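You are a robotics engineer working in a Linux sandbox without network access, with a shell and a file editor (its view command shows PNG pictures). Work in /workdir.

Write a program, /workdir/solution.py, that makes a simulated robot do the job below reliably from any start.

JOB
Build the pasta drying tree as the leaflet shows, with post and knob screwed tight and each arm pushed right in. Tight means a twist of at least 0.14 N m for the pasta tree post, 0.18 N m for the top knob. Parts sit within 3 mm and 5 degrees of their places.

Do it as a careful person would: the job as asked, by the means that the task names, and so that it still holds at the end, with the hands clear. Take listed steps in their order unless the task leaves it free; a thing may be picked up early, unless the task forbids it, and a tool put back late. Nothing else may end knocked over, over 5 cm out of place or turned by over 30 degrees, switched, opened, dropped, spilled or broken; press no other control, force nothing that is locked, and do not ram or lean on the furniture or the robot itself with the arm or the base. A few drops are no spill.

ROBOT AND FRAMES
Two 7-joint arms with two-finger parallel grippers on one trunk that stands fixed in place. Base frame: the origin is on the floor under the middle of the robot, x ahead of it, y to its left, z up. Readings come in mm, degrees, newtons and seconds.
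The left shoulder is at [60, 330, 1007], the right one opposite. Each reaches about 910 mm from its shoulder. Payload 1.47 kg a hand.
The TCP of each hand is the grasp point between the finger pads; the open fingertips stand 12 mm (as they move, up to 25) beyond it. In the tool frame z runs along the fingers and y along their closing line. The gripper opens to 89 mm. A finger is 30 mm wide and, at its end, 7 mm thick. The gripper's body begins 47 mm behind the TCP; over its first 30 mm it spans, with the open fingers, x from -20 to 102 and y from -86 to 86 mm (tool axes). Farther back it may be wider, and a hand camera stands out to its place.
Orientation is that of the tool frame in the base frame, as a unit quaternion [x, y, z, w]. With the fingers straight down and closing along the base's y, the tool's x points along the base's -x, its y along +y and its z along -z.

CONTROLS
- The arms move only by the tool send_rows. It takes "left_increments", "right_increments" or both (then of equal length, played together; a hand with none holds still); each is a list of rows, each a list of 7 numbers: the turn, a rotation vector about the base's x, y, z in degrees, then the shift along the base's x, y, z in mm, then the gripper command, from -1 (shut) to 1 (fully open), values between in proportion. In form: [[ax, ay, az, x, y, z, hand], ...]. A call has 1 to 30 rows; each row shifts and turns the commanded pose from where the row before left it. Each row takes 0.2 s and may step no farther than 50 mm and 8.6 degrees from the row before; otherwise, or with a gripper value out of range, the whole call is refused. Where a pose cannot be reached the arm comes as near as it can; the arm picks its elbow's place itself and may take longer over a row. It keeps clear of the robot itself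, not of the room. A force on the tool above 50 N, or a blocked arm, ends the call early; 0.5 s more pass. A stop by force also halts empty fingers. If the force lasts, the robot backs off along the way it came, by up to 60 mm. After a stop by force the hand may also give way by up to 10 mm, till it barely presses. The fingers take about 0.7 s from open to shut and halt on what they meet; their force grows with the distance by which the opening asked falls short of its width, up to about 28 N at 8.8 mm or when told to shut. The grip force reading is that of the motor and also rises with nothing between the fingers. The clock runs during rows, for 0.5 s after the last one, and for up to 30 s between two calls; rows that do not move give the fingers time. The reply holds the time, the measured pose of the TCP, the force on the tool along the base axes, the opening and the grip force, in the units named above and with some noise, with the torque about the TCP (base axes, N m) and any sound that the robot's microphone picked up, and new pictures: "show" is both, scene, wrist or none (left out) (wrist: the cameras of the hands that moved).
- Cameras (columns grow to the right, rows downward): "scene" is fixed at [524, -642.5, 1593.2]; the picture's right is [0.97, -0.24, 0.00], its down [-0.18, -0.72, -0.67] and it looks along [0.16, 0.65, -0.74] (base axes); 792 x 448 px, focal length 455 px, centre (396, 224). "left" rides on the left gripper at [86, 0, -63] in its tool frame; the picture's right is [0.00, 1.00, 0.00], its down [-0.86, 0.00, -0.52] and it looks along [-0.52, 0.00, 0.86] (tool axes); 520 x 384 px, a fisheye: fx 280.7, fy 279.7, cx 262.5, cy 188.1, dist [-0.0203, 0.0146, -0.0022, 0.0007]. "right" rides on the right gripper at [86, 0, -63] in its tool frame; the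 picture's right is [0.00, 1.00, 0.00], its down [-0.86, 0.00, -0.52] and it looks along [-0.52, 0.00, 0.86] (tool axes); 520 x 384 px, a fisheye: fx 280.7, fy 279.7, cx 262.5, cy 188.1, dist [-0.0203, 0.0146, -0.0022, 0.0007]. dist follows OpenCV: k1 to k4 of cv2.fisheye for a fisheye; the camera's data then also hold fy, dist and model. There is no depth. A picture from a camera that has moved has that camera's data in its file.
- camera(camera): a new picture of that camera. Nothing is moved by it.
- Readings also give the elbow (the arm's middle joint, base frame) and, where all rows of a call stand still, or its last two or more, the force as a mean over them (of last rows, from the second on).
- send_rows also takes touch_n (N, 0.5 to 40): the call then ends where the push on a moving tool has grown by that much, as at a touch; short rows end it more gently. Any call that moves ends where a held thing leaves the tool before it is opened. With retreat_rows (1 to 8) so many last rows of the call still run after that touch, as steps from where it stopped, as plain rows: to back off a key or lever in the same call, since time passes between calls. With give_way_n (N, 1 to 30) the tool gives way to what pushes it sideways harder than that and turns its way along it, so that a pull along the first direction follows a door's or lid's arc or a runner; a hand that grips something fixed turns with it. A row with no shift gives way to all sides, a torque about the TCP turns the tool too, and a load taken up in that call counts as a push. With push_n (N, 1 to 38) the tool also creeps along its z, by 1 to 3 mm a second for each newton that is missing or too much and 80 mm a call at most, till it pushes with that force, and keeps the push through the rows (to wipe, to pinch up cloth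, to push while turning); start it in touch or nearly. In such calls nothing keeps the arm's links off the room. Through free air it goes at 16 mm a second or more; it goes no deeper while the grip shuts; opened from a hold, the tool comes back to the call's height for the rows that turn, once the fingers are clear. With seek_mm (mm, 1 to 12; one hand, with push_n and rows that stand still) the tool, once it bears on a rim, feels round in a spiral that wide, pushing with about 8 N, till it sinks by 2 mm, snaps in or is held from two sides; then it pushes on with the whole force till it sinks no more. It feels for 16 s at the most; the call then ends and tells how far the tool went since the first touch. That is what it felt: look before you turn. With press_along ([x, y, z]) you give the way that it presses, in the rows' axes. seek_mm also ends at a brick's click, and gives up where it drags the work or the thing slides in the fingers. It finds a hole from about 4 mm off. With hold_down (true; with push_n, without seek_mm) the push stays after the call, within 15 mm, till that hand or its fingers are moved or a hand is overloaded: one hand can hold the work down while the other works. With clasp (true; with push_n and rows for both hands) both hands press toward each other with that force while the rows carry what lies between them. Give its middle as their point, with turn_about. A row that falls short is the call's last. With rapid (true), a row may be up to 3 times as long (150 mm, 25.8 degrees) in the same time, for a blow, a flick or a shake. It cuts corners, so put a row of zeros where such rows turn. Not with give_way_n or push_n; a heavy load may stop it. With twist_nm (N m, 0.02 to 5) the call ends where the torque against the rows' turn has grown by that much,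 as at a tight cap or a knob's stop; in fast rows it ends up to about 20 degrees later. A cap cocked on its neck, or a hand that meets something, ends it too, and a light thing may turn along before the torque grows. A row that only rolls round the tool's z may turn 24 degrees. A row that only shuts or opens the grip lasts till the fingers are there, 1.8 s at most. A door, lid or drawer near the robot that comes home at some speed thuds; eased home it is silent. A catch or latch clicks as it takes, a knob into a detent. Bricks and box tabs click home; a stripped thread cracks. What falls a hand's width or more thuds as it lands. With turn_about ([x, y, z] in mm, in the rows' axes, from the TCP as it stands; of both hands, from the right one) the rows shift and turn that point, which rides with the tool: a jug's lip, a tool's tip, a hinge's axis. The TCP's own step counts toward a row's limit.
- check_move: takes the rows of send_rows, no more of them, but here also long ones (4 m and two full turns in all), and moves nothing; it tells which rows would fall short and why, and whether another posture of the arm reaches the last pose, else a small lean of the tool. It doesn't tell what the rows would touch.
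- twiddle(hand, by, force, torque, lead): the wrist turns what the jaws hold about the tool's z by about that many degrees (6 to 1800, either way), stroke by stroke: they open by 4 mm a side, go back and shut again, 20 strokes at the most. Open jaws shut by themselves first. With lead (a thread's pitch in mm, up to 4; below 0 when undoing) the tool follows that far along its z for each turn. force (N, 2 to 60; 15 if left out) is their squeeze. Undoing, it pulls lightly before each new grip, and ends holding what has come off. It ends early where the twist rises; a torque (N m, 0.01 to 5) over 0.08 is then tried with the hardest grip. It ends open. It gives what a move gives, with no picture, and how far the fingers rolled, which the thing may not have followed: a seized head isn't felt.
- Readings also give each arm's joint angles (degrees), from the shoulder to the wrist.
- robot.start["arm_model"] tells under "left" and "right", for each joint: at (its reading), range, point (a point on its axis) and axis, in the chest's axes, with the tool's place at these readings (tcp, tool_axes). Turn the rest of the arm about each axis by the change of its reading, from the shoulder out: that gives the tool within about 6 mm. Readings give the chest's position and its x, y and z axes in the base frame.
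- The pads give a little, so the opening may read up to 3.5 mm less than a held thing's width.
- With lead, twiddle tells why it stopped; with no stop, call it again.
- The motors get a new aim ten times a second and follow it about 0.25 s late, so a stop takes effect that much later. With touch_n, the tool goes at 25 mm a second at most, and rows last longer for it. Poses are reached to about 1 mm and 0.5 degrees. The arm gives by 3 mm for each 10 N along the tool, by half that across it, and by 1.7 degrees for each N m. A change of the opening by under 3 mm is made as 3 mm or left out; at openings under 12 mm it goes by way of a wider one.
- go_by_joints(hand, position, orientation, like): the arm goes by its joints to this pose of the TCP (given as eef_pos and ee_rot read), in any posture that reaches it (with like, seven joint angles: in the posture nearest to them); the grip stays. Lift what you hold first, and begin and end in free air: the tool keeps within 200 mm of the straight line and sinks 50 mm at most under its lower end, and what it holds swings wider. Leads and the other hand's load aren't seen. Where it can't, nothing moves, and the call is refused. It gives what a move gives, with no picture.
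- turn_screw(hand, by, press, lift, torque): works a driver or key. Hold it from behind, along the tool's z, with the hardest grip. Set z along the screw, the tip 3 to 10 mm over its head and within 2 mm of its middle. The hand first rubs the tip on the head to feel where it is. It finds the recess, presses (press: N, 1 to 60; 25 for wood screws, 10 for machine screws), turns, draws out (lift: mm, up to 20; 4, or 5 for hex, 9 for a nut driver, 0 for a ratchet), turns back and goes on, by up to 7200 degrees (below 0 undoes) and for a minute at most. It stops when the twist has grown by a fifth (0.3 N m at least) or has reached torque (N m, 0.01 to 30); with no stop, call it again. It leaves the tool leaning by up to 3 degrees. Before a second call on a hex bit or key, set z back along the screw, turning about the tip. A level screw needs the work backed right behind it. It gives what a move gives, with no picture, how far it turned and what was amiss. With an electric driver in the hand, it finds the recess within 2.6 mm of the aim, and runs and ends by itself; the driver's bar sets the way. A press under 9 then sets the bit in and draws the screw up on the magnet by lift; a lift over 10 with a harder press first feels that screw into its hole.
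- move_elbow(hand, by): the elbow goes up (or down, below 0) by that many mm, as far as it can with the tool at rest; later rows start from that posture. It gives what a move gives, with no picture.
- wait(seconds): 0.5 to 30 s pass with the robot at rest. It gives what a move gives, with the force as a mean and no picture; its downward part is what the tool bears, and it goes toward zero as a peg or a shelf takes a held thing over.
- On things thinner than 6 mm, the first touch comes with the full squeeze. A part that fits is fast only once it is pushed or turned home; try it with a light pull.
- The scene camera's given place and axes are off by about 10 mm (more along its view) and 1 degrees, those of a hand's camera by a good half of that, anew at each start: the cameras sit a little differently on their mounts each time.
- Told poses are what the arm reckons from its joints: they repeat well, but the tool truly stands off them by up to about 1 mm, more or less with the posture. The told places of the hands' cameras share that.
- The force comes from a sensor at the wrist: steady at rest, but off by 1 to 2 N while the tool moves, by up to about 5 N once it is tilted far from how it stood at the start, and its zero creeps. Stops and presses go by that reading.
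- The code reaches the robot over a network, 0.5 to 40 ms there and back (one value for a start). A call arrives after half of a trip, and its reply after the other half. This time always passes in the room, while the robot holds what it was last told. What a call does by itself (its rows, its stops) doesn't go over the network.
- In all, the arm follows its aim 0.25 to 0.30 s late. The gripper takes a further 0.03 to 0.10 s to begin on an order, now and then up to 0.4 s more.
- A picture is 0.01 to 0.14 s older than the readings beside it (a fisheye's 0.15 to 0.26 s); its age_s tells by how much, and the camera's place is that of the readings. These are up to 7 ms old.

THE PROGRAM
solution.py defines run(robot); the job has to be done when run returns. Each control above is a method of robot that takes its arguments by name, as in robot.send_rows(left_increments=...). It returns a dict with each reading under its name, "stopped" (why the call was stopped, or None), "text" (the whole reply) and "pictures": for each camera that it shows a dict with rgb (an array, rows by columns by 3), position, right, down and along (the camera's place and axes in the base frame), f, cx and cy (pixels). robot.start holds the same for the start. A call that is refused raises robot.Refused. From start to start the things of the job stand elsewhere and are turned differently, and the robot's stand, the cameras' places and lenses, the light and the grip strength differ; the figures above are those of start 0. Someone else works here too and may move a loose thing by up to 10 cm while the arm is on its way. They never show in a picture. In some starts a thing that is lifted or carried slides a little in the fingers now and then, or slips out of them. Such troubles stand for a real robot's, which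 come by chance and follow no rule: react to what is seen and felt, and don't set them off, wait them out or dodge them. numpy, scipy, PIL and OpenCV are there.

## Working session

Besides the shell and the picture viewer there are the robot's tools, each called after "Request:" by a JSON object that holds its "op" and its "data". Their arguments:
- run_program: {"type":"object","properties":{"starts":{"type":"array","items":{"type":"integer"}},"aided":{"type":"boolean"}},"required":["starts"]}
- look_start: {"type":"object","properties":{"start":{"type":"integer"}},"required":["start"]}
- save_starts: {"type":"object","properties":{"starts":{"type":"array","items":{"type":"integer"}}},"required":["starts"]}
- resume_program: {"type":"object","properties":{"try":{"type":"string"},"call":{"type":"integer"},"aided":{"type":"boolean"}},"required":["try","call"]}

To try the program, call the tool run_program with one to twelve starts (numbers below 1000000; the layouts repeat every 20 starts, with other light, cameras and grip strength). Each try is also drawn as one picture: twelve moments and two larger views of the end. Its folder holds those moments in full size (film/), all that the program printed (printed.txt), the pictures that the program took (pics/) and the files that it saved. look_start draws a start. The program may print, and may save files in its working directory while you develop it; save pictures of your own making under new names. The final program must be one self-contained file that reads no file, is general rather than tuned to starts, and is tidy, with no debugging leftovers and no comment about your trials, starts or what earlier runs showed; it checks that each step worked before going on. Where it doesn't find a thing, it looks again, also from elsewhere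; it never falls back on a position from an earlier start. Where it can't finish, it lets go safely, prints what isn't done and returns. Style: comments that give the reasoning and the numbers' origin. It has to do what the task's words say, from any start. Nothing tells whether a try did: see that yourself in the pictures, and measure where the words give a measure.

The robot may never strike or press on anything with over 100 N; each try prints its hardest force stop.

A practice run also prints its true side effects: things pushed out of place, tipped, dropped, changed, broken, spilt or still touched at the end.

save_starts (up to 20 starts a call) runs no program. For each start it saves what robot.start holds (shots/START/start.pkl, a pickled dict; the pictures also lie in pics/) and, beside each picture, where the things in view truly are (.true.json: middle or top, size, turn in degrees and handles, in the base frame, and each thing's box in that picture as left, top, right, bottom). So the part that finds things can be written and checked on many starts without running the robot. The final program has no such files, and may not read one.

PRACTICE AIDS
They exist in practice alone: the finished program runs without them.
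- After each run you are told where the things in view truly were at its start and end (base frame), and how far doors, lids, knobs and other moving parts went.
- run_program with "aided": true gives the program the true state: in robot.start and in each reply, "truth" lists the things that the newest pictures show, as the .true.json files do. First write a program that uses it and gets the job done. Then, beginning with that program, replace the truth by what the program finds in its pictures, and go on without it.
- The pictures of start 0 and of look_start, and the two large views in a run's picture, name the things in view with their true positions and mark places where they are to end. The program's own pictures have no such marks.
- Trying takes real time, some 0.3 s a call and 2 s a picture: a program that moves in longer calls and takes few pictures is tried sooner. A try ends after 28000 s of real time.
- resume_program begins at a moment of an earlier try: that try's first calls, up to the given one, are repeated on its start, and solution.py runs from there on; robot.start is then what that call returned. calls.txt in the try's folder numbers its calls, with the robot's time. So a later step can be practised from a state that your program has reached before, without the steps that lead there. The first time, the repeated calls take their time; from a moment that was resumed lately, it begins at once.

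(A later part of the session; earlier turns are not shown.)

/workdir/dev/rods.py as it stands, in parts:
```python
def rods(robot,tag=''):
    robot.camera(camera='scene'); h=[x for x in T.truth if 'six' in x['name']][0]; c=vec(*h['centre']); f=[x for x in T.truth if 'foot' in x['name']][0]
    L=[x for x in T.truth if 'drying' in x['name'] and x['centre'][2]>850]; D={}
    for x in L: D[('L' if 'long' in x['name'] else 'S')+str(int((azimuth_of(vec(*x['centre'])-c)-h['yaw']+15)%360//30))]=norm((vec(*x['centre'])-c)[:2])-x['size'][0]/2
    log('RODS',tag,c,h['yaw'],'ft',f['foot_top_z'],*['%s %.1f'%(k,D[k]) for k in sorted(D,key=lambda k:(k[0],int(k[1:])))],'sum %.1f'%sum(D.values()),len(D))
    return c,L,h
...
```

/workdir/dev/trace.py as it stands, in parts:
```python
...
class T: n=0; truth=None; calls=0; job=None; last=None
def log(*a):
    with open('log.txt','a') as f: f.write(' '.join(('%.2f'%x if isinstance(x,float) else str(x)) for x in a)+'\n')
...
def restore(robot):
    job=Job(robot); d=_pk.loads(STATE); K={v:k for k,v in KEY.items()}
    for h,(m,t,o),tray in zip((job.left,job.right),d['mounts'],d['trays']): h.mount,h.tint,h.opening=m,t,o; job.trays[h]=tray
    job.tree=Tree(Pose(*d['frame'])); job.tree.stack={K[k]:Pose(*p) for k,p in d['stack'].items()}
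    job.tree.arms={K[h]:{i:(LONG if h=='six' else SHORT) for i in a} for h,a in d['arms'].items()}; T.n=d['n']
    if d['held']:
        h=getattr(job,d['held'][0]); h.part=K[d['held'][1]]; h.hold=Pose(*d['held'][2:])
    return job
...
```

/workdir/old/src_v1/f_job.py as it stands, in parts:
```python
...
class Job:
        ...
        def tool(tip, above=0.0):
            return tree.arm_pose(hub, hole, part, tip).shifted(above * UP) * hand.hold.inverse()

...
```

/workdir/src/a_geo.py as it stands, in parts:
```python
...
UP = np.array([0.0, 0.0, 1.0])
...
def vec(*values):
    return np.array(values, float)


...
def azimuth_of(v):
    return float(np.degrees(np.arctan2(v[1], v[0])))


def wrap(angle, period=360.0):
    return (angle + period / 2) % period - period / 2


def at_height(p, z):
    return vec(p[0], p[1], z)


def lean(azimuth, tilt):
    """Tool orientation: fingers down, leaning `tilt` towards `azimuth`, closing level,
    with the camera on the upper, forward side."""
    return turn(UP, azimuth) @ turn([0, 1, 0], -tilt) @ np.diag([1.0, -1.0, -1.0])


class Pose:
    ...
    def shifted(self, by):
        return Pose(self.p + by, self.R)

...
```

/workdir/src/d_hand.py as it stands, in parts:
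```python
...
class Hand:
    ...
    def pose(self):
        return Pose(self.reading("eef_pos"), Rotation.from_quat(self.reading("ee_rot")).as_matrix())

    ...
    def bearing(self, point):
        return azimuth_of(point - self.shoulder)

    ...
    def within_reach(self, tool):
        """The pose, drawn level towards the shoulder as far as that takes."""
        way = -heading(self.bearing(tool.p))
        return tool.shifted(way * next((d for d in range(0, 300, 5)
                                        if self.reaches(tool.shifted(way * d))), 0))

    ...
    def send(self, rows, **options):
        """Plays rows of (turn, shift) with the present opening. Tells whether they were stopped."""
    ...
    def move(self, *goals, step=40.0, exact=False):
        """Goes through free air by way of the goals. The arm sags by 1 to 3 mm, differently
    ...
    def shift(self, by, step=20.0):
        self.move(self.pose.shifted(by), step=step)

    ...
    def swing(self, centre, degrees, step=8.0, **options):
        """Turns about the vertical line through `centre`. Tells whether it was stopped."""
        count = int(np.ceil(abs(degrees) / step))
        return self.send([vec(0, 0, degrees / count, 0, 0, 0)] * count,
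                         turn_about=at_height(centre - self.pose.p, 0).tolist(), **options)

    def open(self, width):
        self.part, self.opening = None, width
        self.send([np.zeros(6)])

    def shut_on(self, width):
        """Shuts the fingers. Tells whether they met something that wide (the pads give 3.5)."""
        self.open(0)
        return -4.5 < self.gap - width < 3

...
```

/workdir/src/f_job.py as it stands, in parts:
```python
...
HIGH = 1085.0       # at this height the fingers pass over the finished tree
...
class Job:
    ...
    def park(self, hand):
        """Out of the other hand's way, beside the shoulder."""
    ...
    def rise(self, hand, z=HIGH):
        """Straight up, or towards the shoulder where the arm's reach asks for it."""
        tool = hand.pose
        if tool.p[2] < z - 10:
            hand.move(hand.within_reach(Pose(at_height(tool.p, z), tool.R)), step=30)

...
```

```bash
cd /workdir && cat dev/trace.py dev/res.py dev/rods.py dev/e20.py dev/mk.sh dev/st.sh dev/tl.sh dev/kin.py
```

```text
# ================================================================ DEV TRACE
import pickle as _pk, sys as _sys, time as _time, traceback as _tb
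np.set_printoptions(precision=1, suppress=True, linewidth=220)
KEY={FOOT:'foot',POST:'post',HEX:'six',SQUARE:'square',SPACER:'spacer',KNOB:'knob',LONG:'long',SHORT:'short'}
class T: n=0; truth=None; calls=0; job=None; last=None
def log(*a):
    with open('log.txt','a') as f: f.write(' '.join(('%.2f'%x if isinstance(x,float) else str(x)) for x in a)+'\n')
def _who(skip=('send','move','shift','feel','swing','stir','open','shut_on','look','_send','_look','_move','w','left','<genexpr>')):
    f=_sys._getframe(1); inner=''
    while f.f_code.co_name in skip: 
        if f.f_code.co_name[0]!='_' and f.f_code.co_name!='send': inner=f.f_code.co_name
        f=f.f_back
    return '%s.%s'%(f.f_code.co_name,inner)
def _true(part,p):
    c=[x for x in (T.truth or []) if KEY[part] in x['name']]
    return min(c,key=lambda x:norm(p-x['centre'])) if c else None
_send0=Hand.send
def _send(s,rows,**o):
    try: return _send0(s,rows,**o)
    finally:
        r=s.readings; w=_who()
        if not w.endswith('.look'):
            log('  ',w,s.side[0],'t%d'%r['time'],s.pose.p,'az%.1f'%wrap(facing(s.pose)),'F',s.reading('ft_force'),'Tz%.2f'%s.reading('torque')[2],'g%.1f'%s.gap,'J',*np.int32(s.reading('joint angles')),('STOP '+r['stopped'][:60]) if r.get('stopped') else '', *[l for l in r['text'].split('\n') if 'sound' in l or 'hear' in l or 'short' in l])
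Hand.send=_send
_cam=None
_look0=Hand.look
def _look(s):
    v=_look0(s); T.n+=1; w=_who(('look','_look','sight_tree','w')).split('.')[0]
    v.name='%03d_%s'%(T.n,w); v.truth=T.truth
    tr=T.job.tree
    st=None if tr is None else dict(frame=(tr.frame.p,tr.frame.R),stack={KEY[k]:(p.p,p.R) for k,p in tr.stack.items()},arms={KEY[h]:list(a) for h,a in tr.arms.items()})
    _pk.dump(dict(pic=v.picture,last={k:x for k,x in s.readings.items() if k not in('pictures',)},truth=T.truth,mount=s.mount,tint=s.tint,side=s.side,tree=st,held=(KEY[s.part],s.hold.p,s.hold.R) if s.part else None),open(v.name+'.pkl','wb'))
    log('LOOK',v.name,'t%d'%s.readings['time'],'call',T.calls)
    if s.part:
        p=s.load[0][1]; x=_true(s.part,p.p)
        if x: log('   held-true',p.p-x['centre'],'ztop',x['foot_top_z'],'tilt',x['tilt'],'yaw',x['yaw'])
    on=[x for x in T.truth or [] if x['centre'][2]>800 or 'foot' in x['name']]
    ax=[x for x in on if 'post' in x['name'] and x['tilt'] is not None]
    if on and w not in('take','survey','calibrate'):
        c=vec(*ax[0]['centre']) if ax else None
        log('   TRUE',*[('%s r%.1f z%d y%d;'%(x['name'][:1].upper(),norm((vec(*x['centre'])-c)[:2]),x['centre'][2],x['yaw']) if 'drying' in x['name'] and c is not None else '%s %s y%d t%d;'%(x['name'].replace('pasta tree ','')[:4],np.int32(x['centre']),x['yaw'],x['tilt'])) for x in on])
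    return v
Hand.look=_look
_refit0=refit
def refit(view,part,pose,others=(),*a,**k):
    p,s=_refit0(view,part,pose,others,*a,**k)
    if _sys._getframe(1).f_code.co_name not in('find','<listcomp>'):
        x=_true(part,p.p); log('   refit',part.name,'s',s,'moved',p.p-pose.p,'err',x and p.p-x['centre'])
    return p,s
_find0=find
def find(view,part,*a,**k):
    F=_find0(view,part,*a,**k)
    e=[norm(p.p-_true(part,p.p)['centre']) if _true(part,p.p) else -1 for p in F]
    log('   find',part.name,len(F),np.array(e)); return F
_cal0=calibrate
def calibrate(views,foot):
    r=_cal0(views,foot); x=_true(FOOT,foot.p); log('   CAL',np.round(r[0],2).tolist(),r[1].p,'s',r[2],x and x['centre']); return r
_loc0=Tree.locate
def _loc(s,view,*a,**k):
    f=s.frame; r=_loc0(s,view,*a,**k); x=_true(POST if POST in s.stack else FOOT,f.p); h=_true(HEX,f.p)
    log('   locate',r,'by',(s.frame.p-f.p)[:2],'%.1f'%wrap(s.frame.yaw-f.yaw),'err',x and (s.frame.p-x['centre'])[:2],HEX in s.stack and h and '%.1f'%wrap(s.pose_of(HEX).yaw-h['yaw'],30),'s',agreement(view,s.shape(s.stack),s.frame,s.arm_things()+list(a[0] if a else ()))); return r
Tree.locate=_loc
_fit0=fit
def fit(views,part,pose,*a,**k):
    p,s=_fit0(views,part,pose,*a,**k); w=_sys._getframe(1).f_code.co_name
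    if w=='check_hold': log('   hold',part.name,'d',p.p-pose.p,'pitch %.1f'%(turn_between(pose.R,p.R)@views[0].tool.R[:,1]),'s',s,'prior',agreement(views[0],part,pose))
    if w=='measure':
        x=_true(part,p.p); log('   measure',part.name,'d',p.p-pose.p,'%.1f'%wrap(p.yaw-pose.yaw),'err',x and p.p-x['centre'],'s',s)
    return p,s
_sa0=Job.sight_arm
def _sa(s,hand,hub,hole,part):
    r=_sa0(s,hand,hub,hole,part); x=_true(part,s.tree.arm_pose(hub,hole,part).p); h=_true(hub,s.tree.frame.p)
    log('   ARM tip',r if r is None else float(r),'true',x and h and norm((vec(*x['centre'])-h['centre'])[:2])-part.length/2); return r
Job.sight_arm=_sa
_mv0=Hand.move
def _move(s,*goals,**k):
    tr=T.job.tree
    if tr is not None and len(tr.stack)>1:
        P=surface(tr.things()); path=[s.pose,*goals]; c=[]
        for a,b in zip(path,path[1:]):
            t=np.r_[b.p-a.p,turn_between(a.R,b.R)]
            c+=[clearance(a.nudged(t*u),max(s.opening,s.gap),P) for u in np.linspace(0,1,8)]
        if min(c)<min(c[0],c[-1],15)-1: log('   NEAR',_who(),np.array(c))
    if not all(s.reaches(g) for g in goals): log('   FAR',_who(),goals[-1].p)
    return _mv0(s,*goals,**k)
Hand.move=_move
_si=Setback.__init__
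def _setback(s,*a): log('SETBACK',*a); _si(s,*a)
Setback.__init__=_setback
def _step(name):
    f=getattr(Job,name)
    def w(s,*a,**k):
        log('== STEP',name,*[getattr(x,'name',getattr(x,'side',x)) for x in a],'call',T.calls,'t',s.left.readings['time'])
        if s.tree is not None:
            tr=s.tree
            _pk.dump(dict(mounts=[(h.mount,h.tint,h.opening) for h in (s.left,s.right)],trays=[s.trays[h] for h in (s.left,s.right)],frame=(tr.frame.p,tr.frame.R),stack={KEY[k]:(p.p,p.R) for k,p in tr.stack.items()},arms={KEY[h]:list(a) for h,a in tr.arms.items()},n=T.n),open('state_%04d.pk'%T.calls,'wb'))
        return f(s,*a,**k)
    setattr(Job,name,w)
for _n in ('get_ready','set_post','thread','screw','add_arm'): _step(_n)
class _Robot:
    def __init__(s,r): s._r=r; s.start=r.start; s.Refused=r.Refused
    def __getattr__(s,n):
        f=getattr(s._r,n)
        def g(**k):
            T.calls+=1; r=f(**k)
            if n=='camera':
                t=r.get('truth'); T.truth=t.get('things',t) if isinstance(t,dict) else t
            return r
        return g
_ji=Job.__init__
def _jinit(s,r): _ji(s,r); T.job=s
Job.__init__=_jinit
def restore(robot):
    job=Job(robot); d=_pk.loads(STATE); K={v:k for k,v in KEY.items()}
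    for h,(m,t,o),tray in zip((job.left,job.right),d['mounts'],d['trays']): h.mount,h.tint,h.opening=m,t,o; job.trays[h]=tray
    job.tree=Tree(Pose(*d['frame'])); job.tree.stack={K[k]:Pose(*p) for k,p in d['stack'].items()}
    job.tree.arms={K[h]:{i:(LONG if h=='six' else SHORT) for i in a} for h,a in d['arms'].items()}; T.n=d['n']
    if d['held']:
        h=getattr(job,d['held'][0]); h.part=K[d['held'][1]]; h.hold=Pose(*d['held'][2:])
    return job
_run0=run
def run(robot):
    t=_time.process_time()
    try: (experiment if 'experiment' in globals() else _run0)(_Robot(robot))
    except Exception: log(_tb.format_exc()); print(_tb.format_exc()[-400:])
    log('END cpu',_time.process_time()-t,'calls',T.calls)
# res.py run look-number experiment.py : dev build that resumes with the program's state at that look (or state call number: sNNN)
import sys,glob,pickle,subprocess
run,n,exp=sys.argv[1:4]
S=sorted(glob.glob(f'runs/{run}/state_*.pk'))
if n[0]=='s':
    d=pickle.load(open(f'runs/{run}/state_%04d.pk'%int(n[1:]),'rb')); d['held']=None
else:
    d=pickle.load(open(S[0],'rb')); l=pickle.load(open(glob.glob(f'runs/{run}/{n}_*.pkl')[0],'rb'))
    d.update(l['tree']); d['held']=l['held'] and (l['side'],*l['held']); d['n']=int(n)
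    d['mounts']=[(m,t,0 if l['held'] and l['side']==h else l['last'][h+'_finger_gap']) for (m,t,o),h in zip(d['mounts'],('left','right'))]
    print([x.strip() for x in open(f'runs/{run}/log.txt') if x.startswith('LOOK '+n)])
open('/tmp/exp.py','w').write('STATE=%r\n'%pickle.dumps(d)+open(exp).read())
subprocess.run(['dev/mk.sh','dev','/tmp/exp.py'])
def rods(robot,tag=''):
    robot.camera(camera='scene'); h=[x for x in T.truth if 'six' in x['name']][0]; c=vec(*h['centre']); f=[x for x in T.truth if 'foot' in x['name']][0]
    L=[x for x in T.truth if 'drying' in x['name'] and x['centre'][2]>850]; D={}
    for x in L: D[('L' if 'long' in x['name'] else 'S')+str(int((azimuth_of(vec(*x['centre'])-c)-h['yaw']+15)%360//30))]=norm((vec(*x['centre'])-c)[:2])-x['size'][0]/2
    log('RODS',tag,c,h['yaw'],'ft',f['foot_top_z'],*['%s %.1f'%(k,D[k]) for k in sorted(D,key=lambda k:(k[0],int(k[1:])))],'sum %.1f'%sum(D.values()),len(D))
    return c,L,h
def true_grip(robot,j,h,az,kind='long',r=None):
    c,L,hx=rods(robot)
    x=min([x for x in L if kind in x['name']],key=lambda x:abs(wrap(azimuth_of(c-x['centre'])-az)))
    p=vec(*x['centre']); a=azimuth_of(c-p); j.tree.frame=standing(at_height(c,740))
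    if r: p=at_height(c-r*heading(a),p[2])
    p[2]=(931 if kind=='long' else 1002)-2
    h.opening=30; tool=Pose(p+13.5*UP,lean(a,45)); j.rise(h); h.move(h.within_reach(Pose(at_height(tool.p,HIGH),tool.R)),tool.shifted(90*UP),exact=True); assert not h.feel(-90*UP,4); h.move(tool,exact=True); h.shut_on(10); h.shift(2*UP)
    return c,a
def rods(robot,tag=''):
    robot.camera(camera='scene'); h=[x for x in T.truth if 'six' in x['name']][0]; c=vec(*h['centre']); f=[x for x in T.truth if 'foot' in x['name']][0]
    L=[x for x in T.truth if 'drying' in x['name'] and x['centre'][2]>850]; D={}
    for x in L: D[('L' if 'long' in x['name'] else 'S')+str(int((azimuth_of(vec(*x['centre'])-c)-h['yaw']+15)%360//30))]=norm((vec(*x['centre'])-c)[:2])-x['size'][0]/2
    log('RODS',tag,c,h['yaw'],'ft',f['foot_top_z'],*['%s %.1f'%(k,D[k]) for k in sorted(D,key=lambda k:(k[0],int(k[1:])))],'sum %.1f'%sum(D.values()),len(D))
    return c,L,h
def true_grip(robot,j,h,az,kind='long',r=None):
    c,L,hx=rods(robot)
    x=min([x for x in L if kind in x['name']],key=lambda x:abs(wrap(azimuth_of(c-x['centre'])-az)))
    p=vec(*x['centre']); a=azimuth_of(c-p); j.tree.frame=standing(at_height(c,740))
    if r: p=at_height(c-r*heading(a),p[2])
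    p[2]=(931 if kind=='long' else 1002)-2
    h.opening=30; tool=Pose(p+13.5*UP,lean(a,45)); j.rise(h); h.move(h.within_reach(Pose(at_height(tool.p,HIGH),tool.R)),tool.shifted(90*UP),exact=True); assert not h.feel(-90*UP,4); h.move(tool,exact=True); h.shut_on(10); h.shift(2*UP)
    return c,a
def smooth(h,c,deg,n,**o):
    w=np.sin(np.pi*(np.arange(n)+.5)/n); w/=w.sum()
    h.send([vec(0,0,deg*x,0,0,0) for x in w],turn_about=at_height(c-h.pose.p,0).tolist(),**o)
def experiment(robot):
    j=restore(robot); h=j.right; j.park(j.left)
    for n in (30,30,30,30,0,0,0,0):
        c,L,hx=rods(robot); sq=[x for x in T.truth if 'square' in x['name']][0]
        ah=h.bearing(c); a=ah+45+wrap(sq['yaw']-ah-45,90)
        h.opening=78; tool=Pose(at_height(c,1018),lean(a,45)); j.rise(h); h.move(h.within_reach(Pose(at_height(tool.p,HIGH),tool.R)),tool.shifted(50*UP),exact=True)
        assert not h.feel(-50*UP,4); h.move(tool,exact=True); h.shut_on(54); rods(robot,'gripped')
        if n: smooth(h,c,-90,n)
        else: h.swing(c,-90,step=8)
        rods(robot,'swung %d'%n)
        h.open(78); h.shift(60*UP)
    rods(robot)
#!/bin/sh
# mk.sh final | dev [experiment file]
cd /workdir
if [ "$1" = final ]; then cat src/*.py > solution.py; else cat src/*.py dev/trace.py $2 > solution.py; fi
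python -m py_compile solution.py && wc -l solution.py
#!/bin/sh
# st.sh run step-number : the log of one step
awk -v n=$2 '/== STEP/{c++} c==n' /workdir/runs/$1/log.txt
#!/bin/sh
# tl.sh run lines : the end of a log, short
grep -vE "take.move" /workdir/runs/$1/log.txt | tail -$2 | sed 's/stopped in row/row/; s/ (.* hand): the force on the tool changed/ touch/' | cut -c1-${3:-160}
import numpy as np
from scipy.spatial.transform import Rotation as Rot
def rodr(a,t):
    K=np.array([[0,-a[2],a[1]],[a[2],0,-a[0]],[-a[1],a[0],0]]); return np.eye(3)+np.sin(t)*K+(1-np.cos(t))*K@K
class Kin:
    def __init__(s,start,h):
        m=start['arm_model'][h]; s.at=np.array(m['at']); s.rng=np.array(m['range'])
        c=np.array(start['chest position']); s.P=np.array(m['point'])+c; s.A=np.array(m['axis']); s.A/=np.linalg.norm(s.A,axis=1)[:,None]
        s.tcp=np.array(m['tcp'])+c; s.R=Rot.from_matrix(np.array(m['tool_axes']).T).as_matrix()
    def fk(s,q):
        R=np.eye(3);t=np.zeros(3);P=[];A=[]
        for i in range(7):
            p=R@s.P[i]+t;a=R@s.A[i];P.append(p);A.append(a)
            Q=rodr(a,np.radians(q[i]-s.at[i])); R=Q@R; t=Q@(t-p)+p
        return R@s.tcp+t,R@s.R,np.array(P),np.array(A)
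    def ik(s,p,R,q0,it=100,margin=3):
        q=np.array(q0,float)
        for _ in range(it):
            x,Q,P,A=s.fk(q)
            e=np.r_[p-x,200*Rot.from_matrix(R@Q.T).as_rotvec()]
            if np.linalg.norm(e)<0.05: break
            J=np.vstack([np.cross(A,x-P).T,200*A.T])
            dq=np.degrees(J.T@np.linalg.solve(J@J.T+100*np.eye(6),e)); dq*=min(1,15/np.abs(dq).max())
            q=np.clip(q+dq,s.rng[:,0]+margin,s.rng[:,1]-margin)
        return q,np.linalg.norm(e)
```

View /workdir/start0/pics/000_scene.png

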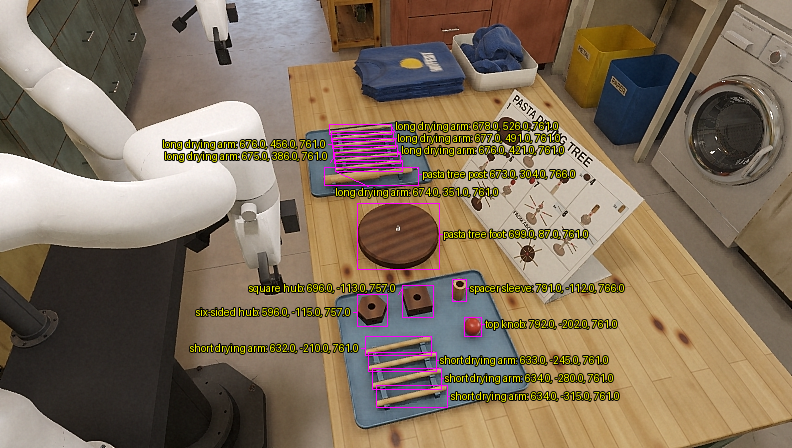

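```bash
cd /workdir && ls runs/023_start2 | grep -v pkl | head -40; ls v; cat shots/0/pics/000_scene.true.json | head -c 3000
```

```text
calls.txt
film
film.png
log.txt
pics
printed.txt
solution.py
state_0043.pk
state_0079.pk
state_0329.pk
state_0366.pk
state_0401.pk
state_0436.pk
state_0468.pk
state_0698.pk
state_0730.pk
state_0775.pk
state_0822.pk
state_0855.pk
state_0894.pk
state_0929.pk
state_0965.pk
state_1052.pk
state_1098.pk
state_1111.pk
state_1144.pk
a.png
b.png
knob.png
long.png
m0.png
m1.png
m2.png
m3.png
post.png
spacer.png
{"time_s": 0.0, "things": [{"name": "pasta tree foot", "centre": [699.0, 87.0, 761.0], "size": [200.0, 200.0, 42.0], "yaw": -164.0, "tilt": 0, "foot_top_z": [740.0, 782.0], "box": [357, 203, 439, 269]}, {"name": "six-sided hub", "centre": [596.0, -115.0, 757.0], "size": [56.0, 65.0, 26.0], "yaw": -89.0, "tilt": 0, "foot_top_z": [744.0, 770.0], "box": [357, 294, 387, 326]}, {"name": "long drying arm", "centre": [678.0, 526.0, 761.0], "size": [190.0, 10.0, 10.0], "yaw": -1.0, "tilt": 10, "foot_top_z": [755.0, 767.0], "box": [329, 124, 391, 134]}, {"name": "long drying arm", "centre": [677.0, 491.0, 761.0], "size": [190.0, 10.0, 10.0], "yaw": -1.0, "tilt": 10, "foot_top_z": [755.0, 767.0], "box": [331, 131, 393, 141]}, {"name": "long drying arm", "centre": [676.0, 456.0, 761.0], "size": [190.0, 10.0, 10.0], "yaw": -1.0, "tilt": 10, "foot_top_z": [755.0, 767.0], "box": [332, 138, 395, 148]}, {"name": "long drying arm", "centre": [676.0, 421.0, 761.0], "size": [190.0, 10.0, 10.0], "yaw": -1.0, "tilt": 10, "foot_top_z": [755.0, 767.0], "box": [333, 145, 397, 156]}, {"name": "long drying arm", "centre": [675.0, 386.0, 761.0], "size": [190.0, 10.0, 10.0], "yaw": -1.0, "tilt": 10, "foot_top_z": [755.0, 767.0], "box": [334, 152, 400, 163]}, {"name":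 "long drying arm", "centre": [674.0, 351.0, 761.0], "size": [190.0, 10.0, 10.0], "yaw": -1.0, "tilt": 10, "foot_top_z": [755.0, 767.0], "box": [335, 160, 402, 171]}, {"name": "square hub", "centre": [696.0, -113.0, 757.0], "size": [54.0, 54.0, 26.0], "yaw": -89.0, "tilt": 0, "foot_top_z": [744.0, 770.0], "box": [402, 285, 433, 317]}, {"name": "short drying arm", "centre": [632.0, -210.0, 761.0], "size": [135.0, 10.0, 10.0], "yaw": 1.0, "tilt": 11, "foot_top_z": [755.0, 767.0], "box": [365, 336, 431, 355]}, {"name": "short drying arm", "centre": [633.0, -245.0, 761.0], "size": [135.0, 10.0, 10.0], "yaw": 1.0, "tilt": 11, "foot_top_z": [755.0, 767.0], "box": [368, 352, 436, 371]}, {"name": "short drying arm", "centre": [634.0, -280.0, 761.0], "size": [135.0, 10.0, 10.0], "yaw": 1.0, "tilt": 11, "foot_top_z": [755.0, 767.0], "box": [372, 368, 441, 389]}, {"name": "short drying arm", "centre": [634.0, -315.0, 761.0], "size": [135.0, 10.0, 10.0], "yaw": 1.0, "tilt": 11, "foot_top_z": [755.0, 767.0], "box": [376, 385, 447, 407]}, {"name": "spacer sleeve", "centre": [791.0, -112.0, 766.0], "size": [28.0, 27.0, 45.0], "yaw": -89.0, "tilt": 0, "foot_top_z": [744.0, 789.0], "box": [452, 279, 466, 301]}, {"name": "pasta tree post", "centre": [673.0, 304.0, 766.0], "size": [26.0, 26.0, 260.0], "yaw": -91.0, "tilt": 90, "foot_top_z": [752.0, 780.0], "box": [324, 167, 418, 185]}, {"name": "top knob", "centre": [792.0, -202.0, 761.0], "size": [34.0, 32.0, 34.0], "yaw": -89.0, "tilt": 0, "foot_top_z": [744.0, 778.0], "box": [464, 317, 481, 336]}]}
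```

View /workdir/runs/023_start2/film.png

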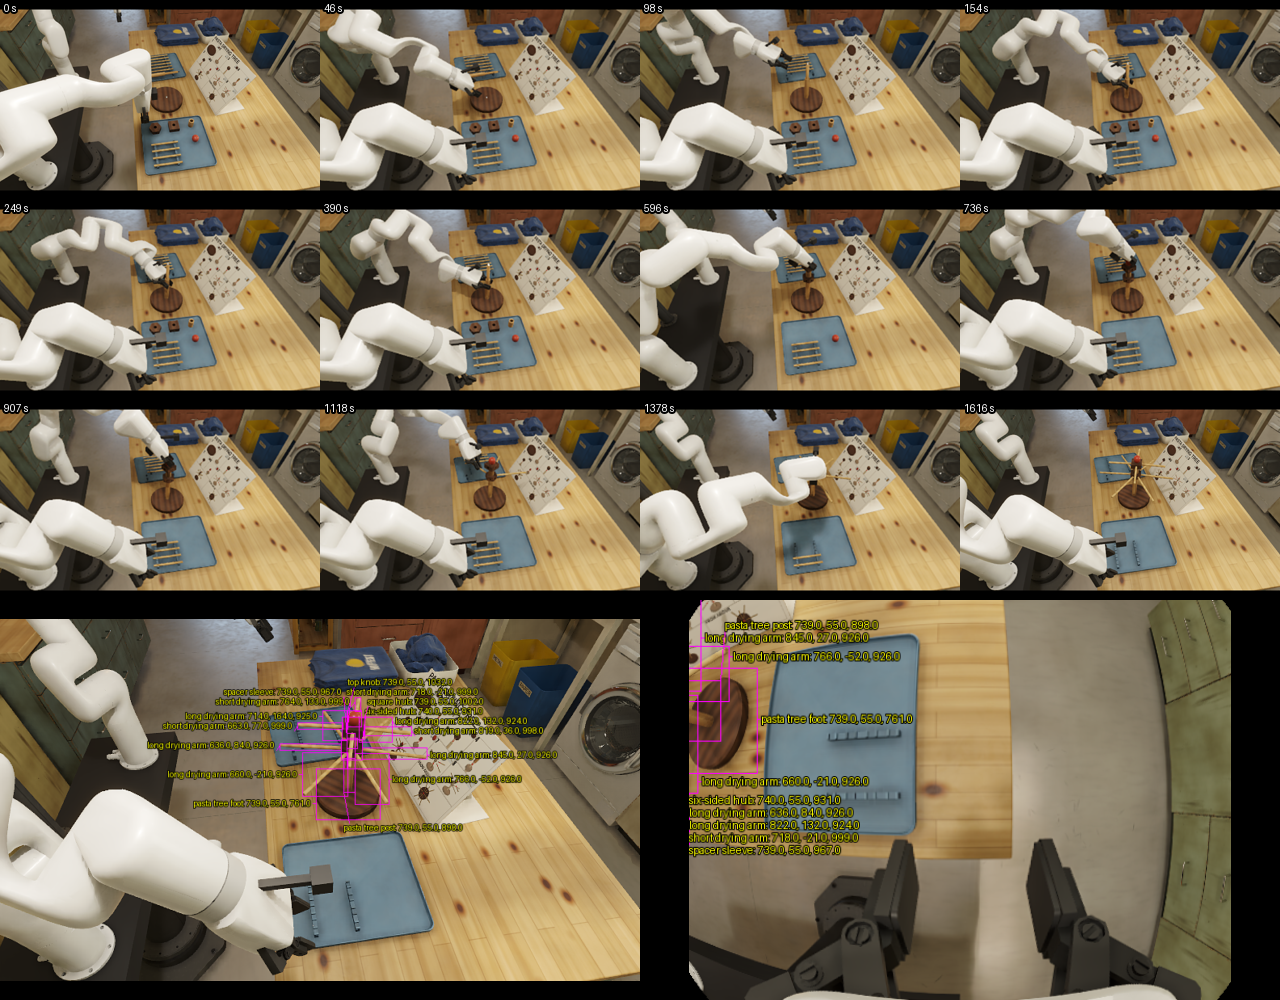

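```bash
cd /workdir && grep -E "STEP|TRUE" runs/023_start2/log.txt | awk '/add_arm/{f=1} f' | sed 's/hexs//' | cut -c1-330 | tail -50; for r in 026 027 028; do echo $r; grep RODS runs/${r}_start2/log.txt | cut -c1-200| head -14; done
```

```text
== STEP add_arm left six-sided hub long arm call 698 t 964.60
   TRUE foot [694  33 761] y-90 t0; six- [694  34 931] y-60 t0; L r137.1 z930 y-1; squa [ 694   33 1002] y-62 t0; spac [694  33 967] y-74 t0; post [694  33 898] y-109 t0; top  [ 694   33 1032] y-74 t0;
   TRUE foot [699  37 761] y-142 t0; six- [699  37 931] y-114 t0; L r106.3 z927 y-55; squa [ 699   37 1002] y-115 t0; spac [699  37 967] y-127 t0; post [699  37 898] y-161 t0; top  [ 699   37 1032] y-127 t0;
== STEP add_arm left six-sided hub long arm call 730 t 1005.80
   TRUE foot [699  37 761] y-142 t0; six- [699  37 931] y-114 t0; L r136.7 z930 y6; L r106.3 z927 y-55; squa [ 699   37 1002] y-115 t0; spac [699  37 967] y-127 t0; post [699  37 898] y-161 t0; top  [ 699   37 1032] y-127 t0;
   TRUE foot [705  40 761] y158 t0; six- [705  40 931] y-174 t0; L r106.0 z928 y-54; L r109.1 z927 y-117; squa [ 705   40 1002] y-175 t0; spac [705  40 967] y173 t0; post [705  40 898] y139 t0; top  [ 705   40 1032] y173 t0;
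== STEP add_arm left six-sided hub long arm call 775 t 1062.10
   TRUE foot [705  40 761] y158 t0; six- [705  40 931] y-174 t0; L r136.7 z932 y5; L r106.0 z928 y-54; L r109.1 z927 y-117; squa [ 705   40 1002] y-175 t0; spac [705  40 967] y173 t0; post [705  40 898] y139 t0; top  [ 705   40 1032] y173 t0;
   TRUE foot [712  44 761] y99 t0; six- [712  44 931] y127 t0; L r106.4 z927 y-54; L r108.7 z927 y-116; L r110.2 z926 y-177; squa [ 711   44 1002] y126 t0; spac [712  44 967] y113 t0; post [712  44 898] y80 t0; top  [ 712   44 1032] y114 t0;
== STEP add_arm left six-sided hub long arm call 822 t 1124.60
   TRUE foot [712  44 761] y99 t0; six- [712  44 931] y127 t0; L r137.1 z930 y7; L r106.4 z927 y-54; L r108.7 z927 y-116; L r110.2 z926 y-177; squa [ 711   44 1002] y126 t0; spac [712  44 967] y113 t0; post [712  44 898] y80 t0; top  [ 712   44 1032] y114 t0;
   TRUE foot [718  45 761] y40 t0; six- [718  45 931] y67 t0; L r107.4 z927 y-54; L r106.9 z927 y-116; L r111.3 z926 y-176; L r111.5 z925 y124; squa [ 718   46 1002] y66 t0; spac [718  45 967] y53 t0; post [718  45 898] y21 t0; top  [ 718   45 1032] y54 t0;
== STEP add_arm left six-sided hub long arm call 855 t 1171.40
   TRUE foot [718  45 761] y40 t0; six- [718  45 931] y67 t0; L r136.7 z931 y6; L r107.4 z927 y-54; L r106.9 z927 y-116; L r111.3 z926 y-176; L r111.5 z925 y124; squa [ 718   46 1002] y66 t0; spac [718  45 967] y53 t0; post [718  45 898] y21 t0; top  [ 718   45 1032] y54 t0;
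   TRUE foot [726  49 761] y-18 t0; six- [726  49 931] y9 t0; L r106.8 z927 y-51; L r109.3 z927 y-114; L r106.7 z927 y-174; L r110.8 z926 y126; L r112.3 z925 y64; squa [ 727   49 1002] y7 t0; spac [727  49 967] y-5 t0; post [726  49 898] y-37 t0; top  [ 726   49 1032] y-5 t0;
== STEP add_arm left six-sided hub long arm call 894 t 1223.60
   TRUE foot [726  49 761] y-18 t0; six- [726  49 931] y9 t0; L r136.1 z931 y7; L r106.8 z927 y-51; L r109.3 z927 y-114; L r106.7 z927 y-174; L r110.8 z926 y126; L r112.3 z925 y64; squa [ 727   49 1002] y7 t0; spac [727  49 967] y-5 t0; post [726  49 898] y-37 t0; top  [ 726   49 1032] y-5 t0;
   TRUE foot [726  49 761] y-18 t0; six- [726  49 931] y9 t0; L r106.1 z928 y8; L r106.8 z927 y-51; L r109.3 z927 y-114; L r106.7 z927 y-174; L r110.8 z926 y126; L r112.3 z925 y65; squa [ 727   49 1002] y7 t0; spac [727  49 967] y-5 t0; post [726  49 898] y-37 t0; top  [ 726   49 1032] y-5 t0;
== STEP add_arm right square hub short arm call 929 t 1267.80
   TRUE foot [726  49 761] y-18 t0; six- [726  49 931] y9 t0; L r106.1 z928 y8; L r106.8 z927 y-51; L r109.3 z927 y-114; L r106.7 z927 y-174; L r110.8 z926 y126; L r112.3 z925 y65; squa [ 727   49 1002] y7 t0; S r108.9 z1001 y7; spac [727  49 967] y-5 t0; post [726  49 898] y-37 t0; top  [ 726   49 1032] y-5 t0;
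   TRUE foot [730  54 761] y-40 t0; six- [730  54 931] y-13 t0; L r107.0 z927 y-14; L r107.0 z927 y-75; L r108.9 z927 y-136; L r105.8 z927 y164; L r111.1 z926 y103; L r112.5 z925 y43; squa [ 730   54 1002] y-14 t0; S r78.6 z999 y-15; spac [730  54 967] y-27 t0; post [730  54 898] y-59 t0; top  [ 730   54 1032] y-26 t0;
== STEP add_arm right square hub short arm call 965 t 1311.70
   TRUE foot [730  54 761] y-40 t0; six- [730  54 931] y-13 t0; L r107.0 z927 y-14; L r107.0 z927 y-75; L r108.9 z927 y-136; L r105.8 z927 y164; L r111.1 z926 y103; L r112.5 z925 y43; squa [ 730   54 1002] y-14 t0; S r78.6 z999 y-15; S r108.4 z1002 y75; spac [730  54 967] y-27 t0; post [730  54 898] y-59 t0; top  [ 730   54 1032
== STEP add_arm right square hub short arm call 1052 t 1420.50
   TRUE foot [730  54 761] y-40 t0; six- [730  54 931] y-13 t0; L r107.0 z927 y-14; L r107.0 z927 y-75; L r108.9 z927 y-136; L r106.7 z927 y164; L r111.1 z926 y103; L r112.5 z925 y43; squa [ 730   54 1002] y-14 t0; S r78.6 z999 y-15; spac [730  54 967] y-27 t0; post [730  54 898] y-59 t0; top  [ 730   54 1032] y-26 t0;
   TRUE foot [730  54 761] y-40 t0; six- [730  54 931] y-13 t0; L r107.0 z927 y-14; L r107.0 z927 y-75; L r108.9 z927 y-136; L r106.7 z927 y164; L r111.1 z926 y103; L r112.5 z925 y43; squa [ 730   54 1002] y-14 t0; S r78.6 z999 y-15; S r110.6 z1002 y75; spac [730  54 967] y-27 t0; post [730  54 898] y-59 t0; top  [ 730   54 1032
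   TRUE foot [735  54 761] y-130 t0; six- [735  55 931] y-104 t0; L r108.2 z927 y-107; L r108.4 z927 y-167; L r109.6 z926 y133; L r106.3 z927 y74; L r111.8 z925 y12; L r112.5 z924 y-48; squa [ 735   54 1002] y-106 t0; S r80.7 z999 y-108; S r80.4 z999 y-16; spac [735  54 967] y-118 t0; post [735  54 898] y-150 t0; top  [ 735   54
== STEP add_arm right square hub short arm call 1098 t 1482.20
   TRUE foot [735  54 761] y-130 t0; six- [735  55 931] y-104 t0; L r108.2 z927 y-107; L r108.4 z927 y-167; L r109.6 z926 y133; L r106.3 z927 y74; L r111.8 z925 y12; L r112.5 z924 y-48; squa [ 735   54 1002] y-106 t0; S r80.7 z999 y-108; S r80.4 z999 y-16; spac [735  54 967] y-118 t0; post [735  54 898] y-150 t0; top  [ 735   54
   TRUE foot [735  54 761] y-130 t0; six- [735  55 931] y-104 t0; L r109.2 z927 y-107; L r108.4 z927 y-167; L r109.6 z926 y133; L r106.3 z927 y74; L r111.8 z925 y12; L r112.5 z924 y-48; squa [ 735   54 1002] y-106 t0; S r80.7 z999 y-108; S r80.1 z999 y-16; spac [735  54 967] y-118 t0; post [735  54 898] y-150 t0; top  [ 735   54
== STEP add_arm right square hub short arm call 1111 t 1498.00
   TRUE foot [735  54 761] y-130 t0; six- [735  55 931] y-104 t0; L r109.2 z927 y-107; L r108.4 z927 y-167; L r109.6 z926 y133; L r106.3 z927 y74; L r111.8 z925 y12; L r112.5 z924 y-48; squa [ 735   54 1002] y-106 t0; S r80.7 z999 y-108; S r80.1 z999 y-16; S r108.7 z1001 y74; spac [735  54 967] y-118 t0; post [735  54 898] y-150
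   TRUE foot [739  55 761] y140 t0; six- [740  55 931] y166 t0; L r109.6 z926 y165; L r110.4 z926 y103; L r110.3 z926 y43; L r107.0 z926 y-16; L r111.8 z925 y-77; L r113.2 z924 y-138; squa [ 739   55 1002] y164 t0; S r82.2 z998 y167; S r81.9 z999 y-109; S r79.1 z999 y-17; spac [739  55 967] y152 t0; post [739  55 898] y121 t0; t
== STEP add_arm right square hub short arm call 1144 t 1542.40
   TRUE foot [739  55 761] y140 t0; six- [740  55 931] y166 t0; L r109.6 z926 y165; L r110.4 z926 y103; L r110.3 z926 y43; L r107.0 z926 y-16; L r111.8 z925 y-77; L r113.2 z924 y-138; squa [ 739   55 1002] y164 t0; S r82.2 z998 y167; S r81.9 z999 y-109; S r79.1 z999 y-17; S r108.7 z1002 y74; spac [739  55 967] y152 t0; post [739
   TRUE foot [739  55 761] y140 t0; six- [740  55 931] y166 t0; L r109.6 z926 y165; L r110.4 z926 y103; L r109.6 z926 y43; L r107.0 z926 y-16; L r111.8 z925 y-77; L r113.2 z924 y-138; squa [ 739   55 1002] y164 t0; S r82.2 z998 y167; S r81.9 z999 y-109; S r79.1 z999 y-17; S r78.8 z999 y74; spac [739  55 967] y152 t0; post [739  
026
RODS  [740.  55. 931.] 166.00 t 0 13.0/-5 15.3/-5 15.1/-5 13.7/-5 17.5/-7 17.1/-6 12.6/-3 11.6/-3 13.8/-4 14.1/-3
RODS  [740.  55. 931.] 166.00 t 0 13.0/-4 15.3/-5 15.1/-5 13.9/-5 17.5/-7 17.1/-6 12.6/-3 11.6/-3 13.8/-4 14.1/-3
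RODS  [740.  55. 931.] 166.00 t 0 13.0/-5 15.3/-5 15.1/-5 13.7/-4 17.5/-7 17.1/-6 12.6/-3 11.6/-3 13.8/-4 14.1/-4
RODS  [740.  55. 931.] 166.00 t 0 13.0/-4 15.3/-5 15.1/-5 13.9/-5 17.5/-7 16.1/-6 12.6/-3 11.6/-3 13.8/-4 14.1/-3
RODS  [740.  55. 931.] 166.00 t 0 13.0/-4 15.3/-5 14.1/-3 13.9/-5 17.5/-7 16.1/-4 12.6/-3 11.6/-3 13.8/-4 14.1/-3
RODS  [740.  55. 931.] 166.00 t 0 13.0/-4 16.1/-5 14.1/-1 13.9/-5 17.5/-7 16.1/-2 12.6/-3 11.6/-3 14.0/-4 14.4/-3
RODS  [740.  55. 931.] 166.00 t 0 13.0/-5 16.1/-5 13.2/0 13.9/-5 17.5/-7 16.1/-1 12.6/-3 11.6/-3 14.0/-4 13.5/-3
RODS  [740.  55. 931.] 166.00 t 0 12.3/-4 16.1/-5 12.9/0 14.2/-5 17.5/-7 15.9/0 12.9/-3 11.6/-3 14.0/-4 13.5/-3
RODS  [740.  55. 931.] 166.00 t 0 12.3/-4 16.1/-5 11.0/0 14.2/-5 17.5/-7 14.9/-1 11.9/-3 11.6/-3 14.0/-4 13.8/-3
RODS  [741.  55. 931.] 165.00 t 0 12.6/-4 16.1/-5 11.0/0 14.2/-5 16.9/-7 13.9/-1 12.9/-3 11.9/-3 14.2/-4 13.8/-3
RODS  [741.  55. 931.] 165.00 t 0 12.6/-4 16.1/-5 11.0/0 14.5/-5 17.6/-7 13.7/-1 12.2/-3 11.9/-3 14.2/-4 13.8/-3
RODS  [741.  55. 931.] 165.00 t 0 12.6/-4 16.1/-5 11.0/0 14.5/-5 17.6/-7 11.7/-1 12.2/-3 10.9/-3 14.2/-4 14.1/-3
RODS  [741.  55. 931.] 165.00 t 0 11.9/-4 15.5/-5 11.0/0 14.5/-5 18.4/-7 11.5/-1 12.2/-3 11.2/-3 14.5/-4 14.1/-3
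RODS  [742.  55. 931.] 164.00 t 0 12.5/-5 15.5/-5 11.0/0 14.1/-5 18.5/-7 11.3/-2 12.8/-3 11.6/-3 14.5/-4 14.4/-4
027
RODS  [740.  55. 931.] 166.00 ft [740.0, 782.0] L0 13.0 L2 15.3 L4 15.1 L6 13.7 L8 17.5 L10 17.1 S0 12.6 S3 11.6 S6 13.8 S9 14.1 sum 143.7 10
028
RODS  [740.  55. 931.] 166.00 ft [740.0, 782.0] L0 13.0 L2 15.3 L4 15.1 L6 13.7 L8 17.5 L10 17.1 S0 12.6 S3 11.6 S6 13.8 S9 14.1 sum 143.7 10
RODS pushed [740.  55. 931.] 166.00 ft [740.0, 782.0] L0 11.7 L2 15.3 L4 15.1 L6 13.7 L8 17.5 L10 17.1 S0 12.6 S3 11.6 S6 13.8 S9 14.1 sum 142.5 10
RODS swung 4 [774.  72. 931.] 119.00 ft [740.0, 782.0] L0 10.5 L2 15.2 L4 15.4 L6 14.6 L8 18.4 L10 16.5 S0 12.1 S3 11.7 S6 15.3 S9 13.9 sum 143.6 10
RODS pushed [775.  71. 931.] 118.00 ft [740.0, 782.0] L0 11.0 L2 15.4 L4 15.1 L6 14.6 L8 18.5 L10 16.3 S0 12.6 S3 11.7 S6 14.8 S9 14.4 sum 144.3 10
RODS  [775.  71. 931.] 118.00 ft [740.0, 782.0] L0 11.0 L2 15.4 L4 15.1 L6 15.0 L8 18.5 L10 17.1 S0 12.6 S3 11.7 S6 14.8 S9 14.4 sum 145.6 10
RODS pushed [775.  71. 931.] 118.00 ft [740.0, 782.0] L0 11.9 L2 13.4 L4 15.1 L6 15.0 L8 18.5 L10 17.6 S0 12.1 S3 11.7 S6 13.9 S9 14.4 sum 143.7 10
RODS swung 4 [812.  99. 931.] 73.00 ft [740.0, 782.0] L0 10.9 L2 12.8 L4 15.8 L6 15.4 L8 18.7 L10 16.6 S0 12.6 S3 11.9 S6 14.7 S9 14.2 sum 143.7 10
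RODS pushed [813.  99. 931.] 72.00 ft [740.0, 782.0] L0 10.9 L2 13.5 L4 15.6 L6 14.8 L8 18.1 L10 16.5 S0 12.6 S3 11.9 S6 15.0 S9 14.6 sum 143.4 10
RODS  [813.  99. 931.] 72.00 ft [740.0, 782.0] L0 10.9 L2 14.1 L4 15.6 L6 14.8 L8 18.1 L10 16.5 S0 12.6 S3 11.9 S6 15.0 S9 14.2 sum 143.7 10
RODS pushed [813.  99. 931.] 72.00 ft [740.0, 782.0] L0 10.9 L2 13.5 L4 14.7 L6 14.8 L8 18.1 L10 15.5 S0 12.6 S3 11.9 S6 15.0 S9 14.2 sum 141.1 10
RODS swung 4 [842. 140. 932.] 28.00 ft [740.0, 783.0] L0 11.9 L2 13.4 L4 14.3 L6 14.6 L8 18.5 L10 16.3 S0 13.5 S3 11.2 S6 14.4 S9 14.8 sum 142.9 10
RODS pushed [843. 141. 931.] 27.00 ft [740.0, 782.0] L0 11.5 L2 13.4 L4 14.9 L6 15.1 L8 17.8 L10 16.0 S0 13.1 S3 12.1 S6 14.8 S9 14.0 sum 142.7 10
```

```bash
cd /workdir && cat dev/rods.py > dev/e21.py && cat >> dev/e21.py <<'EOF'
def smooth(h,c,deg,n,**o):
    w=np.sin(np.pi*(np.arange(n)+.5)/n)**2; w/=w.sum()
    h.send([vec(0,0,deg*x,0,0,0) for x in w],turn_about=at_height(c-h.pose.p,0).tolist(),**o)
def yaws(tag):
    h=[x for x in T.truth if 'six' in x['name']][0]; c=vec(*h['centre'])
    L=[x for x in T.truth if 'drying' in x['name'] and x['centre'][2]>850]
    D={int((azimuth_of(vec(*x['centre'])-c)-h['yaw']+15)%360//30):wrap(x['yaw']-h['yaw'],30) for x in L}
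    log('YAWS',[int(D[k]) for k in sorted(D)])
def experiment(robot):
    j=restore(robot); h=j.left; j.park(j.right)
    for mode in ('smooth','smooth','smooth','smooth','fast','fast','fast','fast','air','air','air','air'):
        c,L,hx=rods(robot); sq=[x for x in T.truth if 'square' in x['name']][0]
        ah=h.bearing(c); a=ah+22+wrap(sq['yaw']-ah-22,90)
        h.opening=78; tool=Pose(at_height(c,1016),lean(a,40)); j.rise(h); h.move(h.within_reach(Pose(at_height(tool.p,HIGH),tool.R)),tool.shifted(50*UP),exact=True)
        h.move(tool,step=15,exact=True); h.shut_on(54); rods(robot,'gripped'); yaws('')
        if mode=='smooth': smooth(h,c,-45,30)
        elif mode=='fast': h.swing(c,-45,step=6)
        else:
            h.shift(10*UP,step=2); rods(robot,'lifted'); smooth(h,c,-45,30); rods(robot,'air'); h.shift(-10*UP,step=1)
        rods(robot,'swung '+mode); yaws('')
        h.open(78); h.shift(60*UP); rods(robot,'left'); yaws('')
EOF
python dev/res.py 023_start2 s929 dev/e21.py
```

```text
1464 solution.py
```

Request:
{"op": "resume_program", "data": {"try": "023_start2", "call": 929, "aided": true}}

```text
start 2: the program ran to its end; ended at 1492 s after 180 calls; force stops 0; side effects: pasta long on the floor; pasta long on the floor; picture: runs/030_start2/film.png
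truly, at the start (base frame, mm): pasta tree foot middle [689.0, 38.0, 761.0], turned -92.0 degrees; six-sided hub middle [595.0, -165.0, 757.0], turned -90.0 degrees; long drying arm middle [679.0, 480.0, 761.0], turned 4.0 degrees; long drying arm middle [682.0, 445.0, 761.0], turned 4.0 degrees; long drying arm middle [685.0, 410.0, 761.0], turned 4.0 degrees; long drying arm middle [687.0, 375.0, 761.0], turned 4.0 degrees; long drying arm middle [690.0, 341.0, 761.0], turned 4.0 degrees; long drying arm middle [692.0, 306.0, 761.0], turned 4.0 degrees; square hub middle [695.0, -165.0, 757.0], turned -90.0 degrees; short drying arm middle [630.0, -261.0, 761.0], turned 0.0 degrees; short drying arm middle [630.0, -296.0, 761.0], turned 0.0 degrees; short drying arm middle [630.0, -331.0, 761.0], turned 0.0 degrees; short drying arm middle [630.0, -366.0, 761.0], turned 0.0 degrees; spacer sleeve middle [790.0, -165.0, 766.0], turned -90.0 degrees; pasta tree post middle [696.0, 260.0, 766.0], turned -86.0 degrees; top knob middle [790.0, -255.0, 761.0], turned -90.0 degrees
truly, at the end (base frame, mm): pasta tree foot middle [731.0, 44.0, 761.0], turned -74.0 degrees; six-sided hub middle [731.0, 44.0, 931.0], turned -62.0 degrees; long drying arm middle [391.0, 132.0, 5.0], turned -145.0 degrees; long drying arm middle [789.0, 173.0, 753.0], turned -60.0 degrees; long drying arm middle [798.0, 194.0, 755.0], turned -61.0 degrees; long drying arm middle [778.0, -52.0, 926.0], turned 116.0 degrees; long drying arm middle [354.0, 26.0, 5.0], turned 151.0 degrees; long drying arm middle [609.0, 205.0, 745.0], turned 1.0 degrees; square hub middle [731.0, 44.0, 1002.0], turned -161.0 degrees; short drying arm middle [630.0, -261.0, 761.0], turned 0.0 degrees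; short drying arm middle [630.0, -296.0, 761.0], turned 0.0 degrees; short drying arm middle [630.0, -331.0, 761.0], turned 0.0 degrees; short drying arm middle [630.0, -366.0, 761.0], turned 0.0 degrees; spacer sleeve middle [731.0, 44.0, 966.0], turned -115.0 degrees; pasta tree post middle [731.0, 44.0, 898.0], turned -94.0 degrees; top knob middle [731.0, 44.0, 1032.0], turned -169.0 degrees
```

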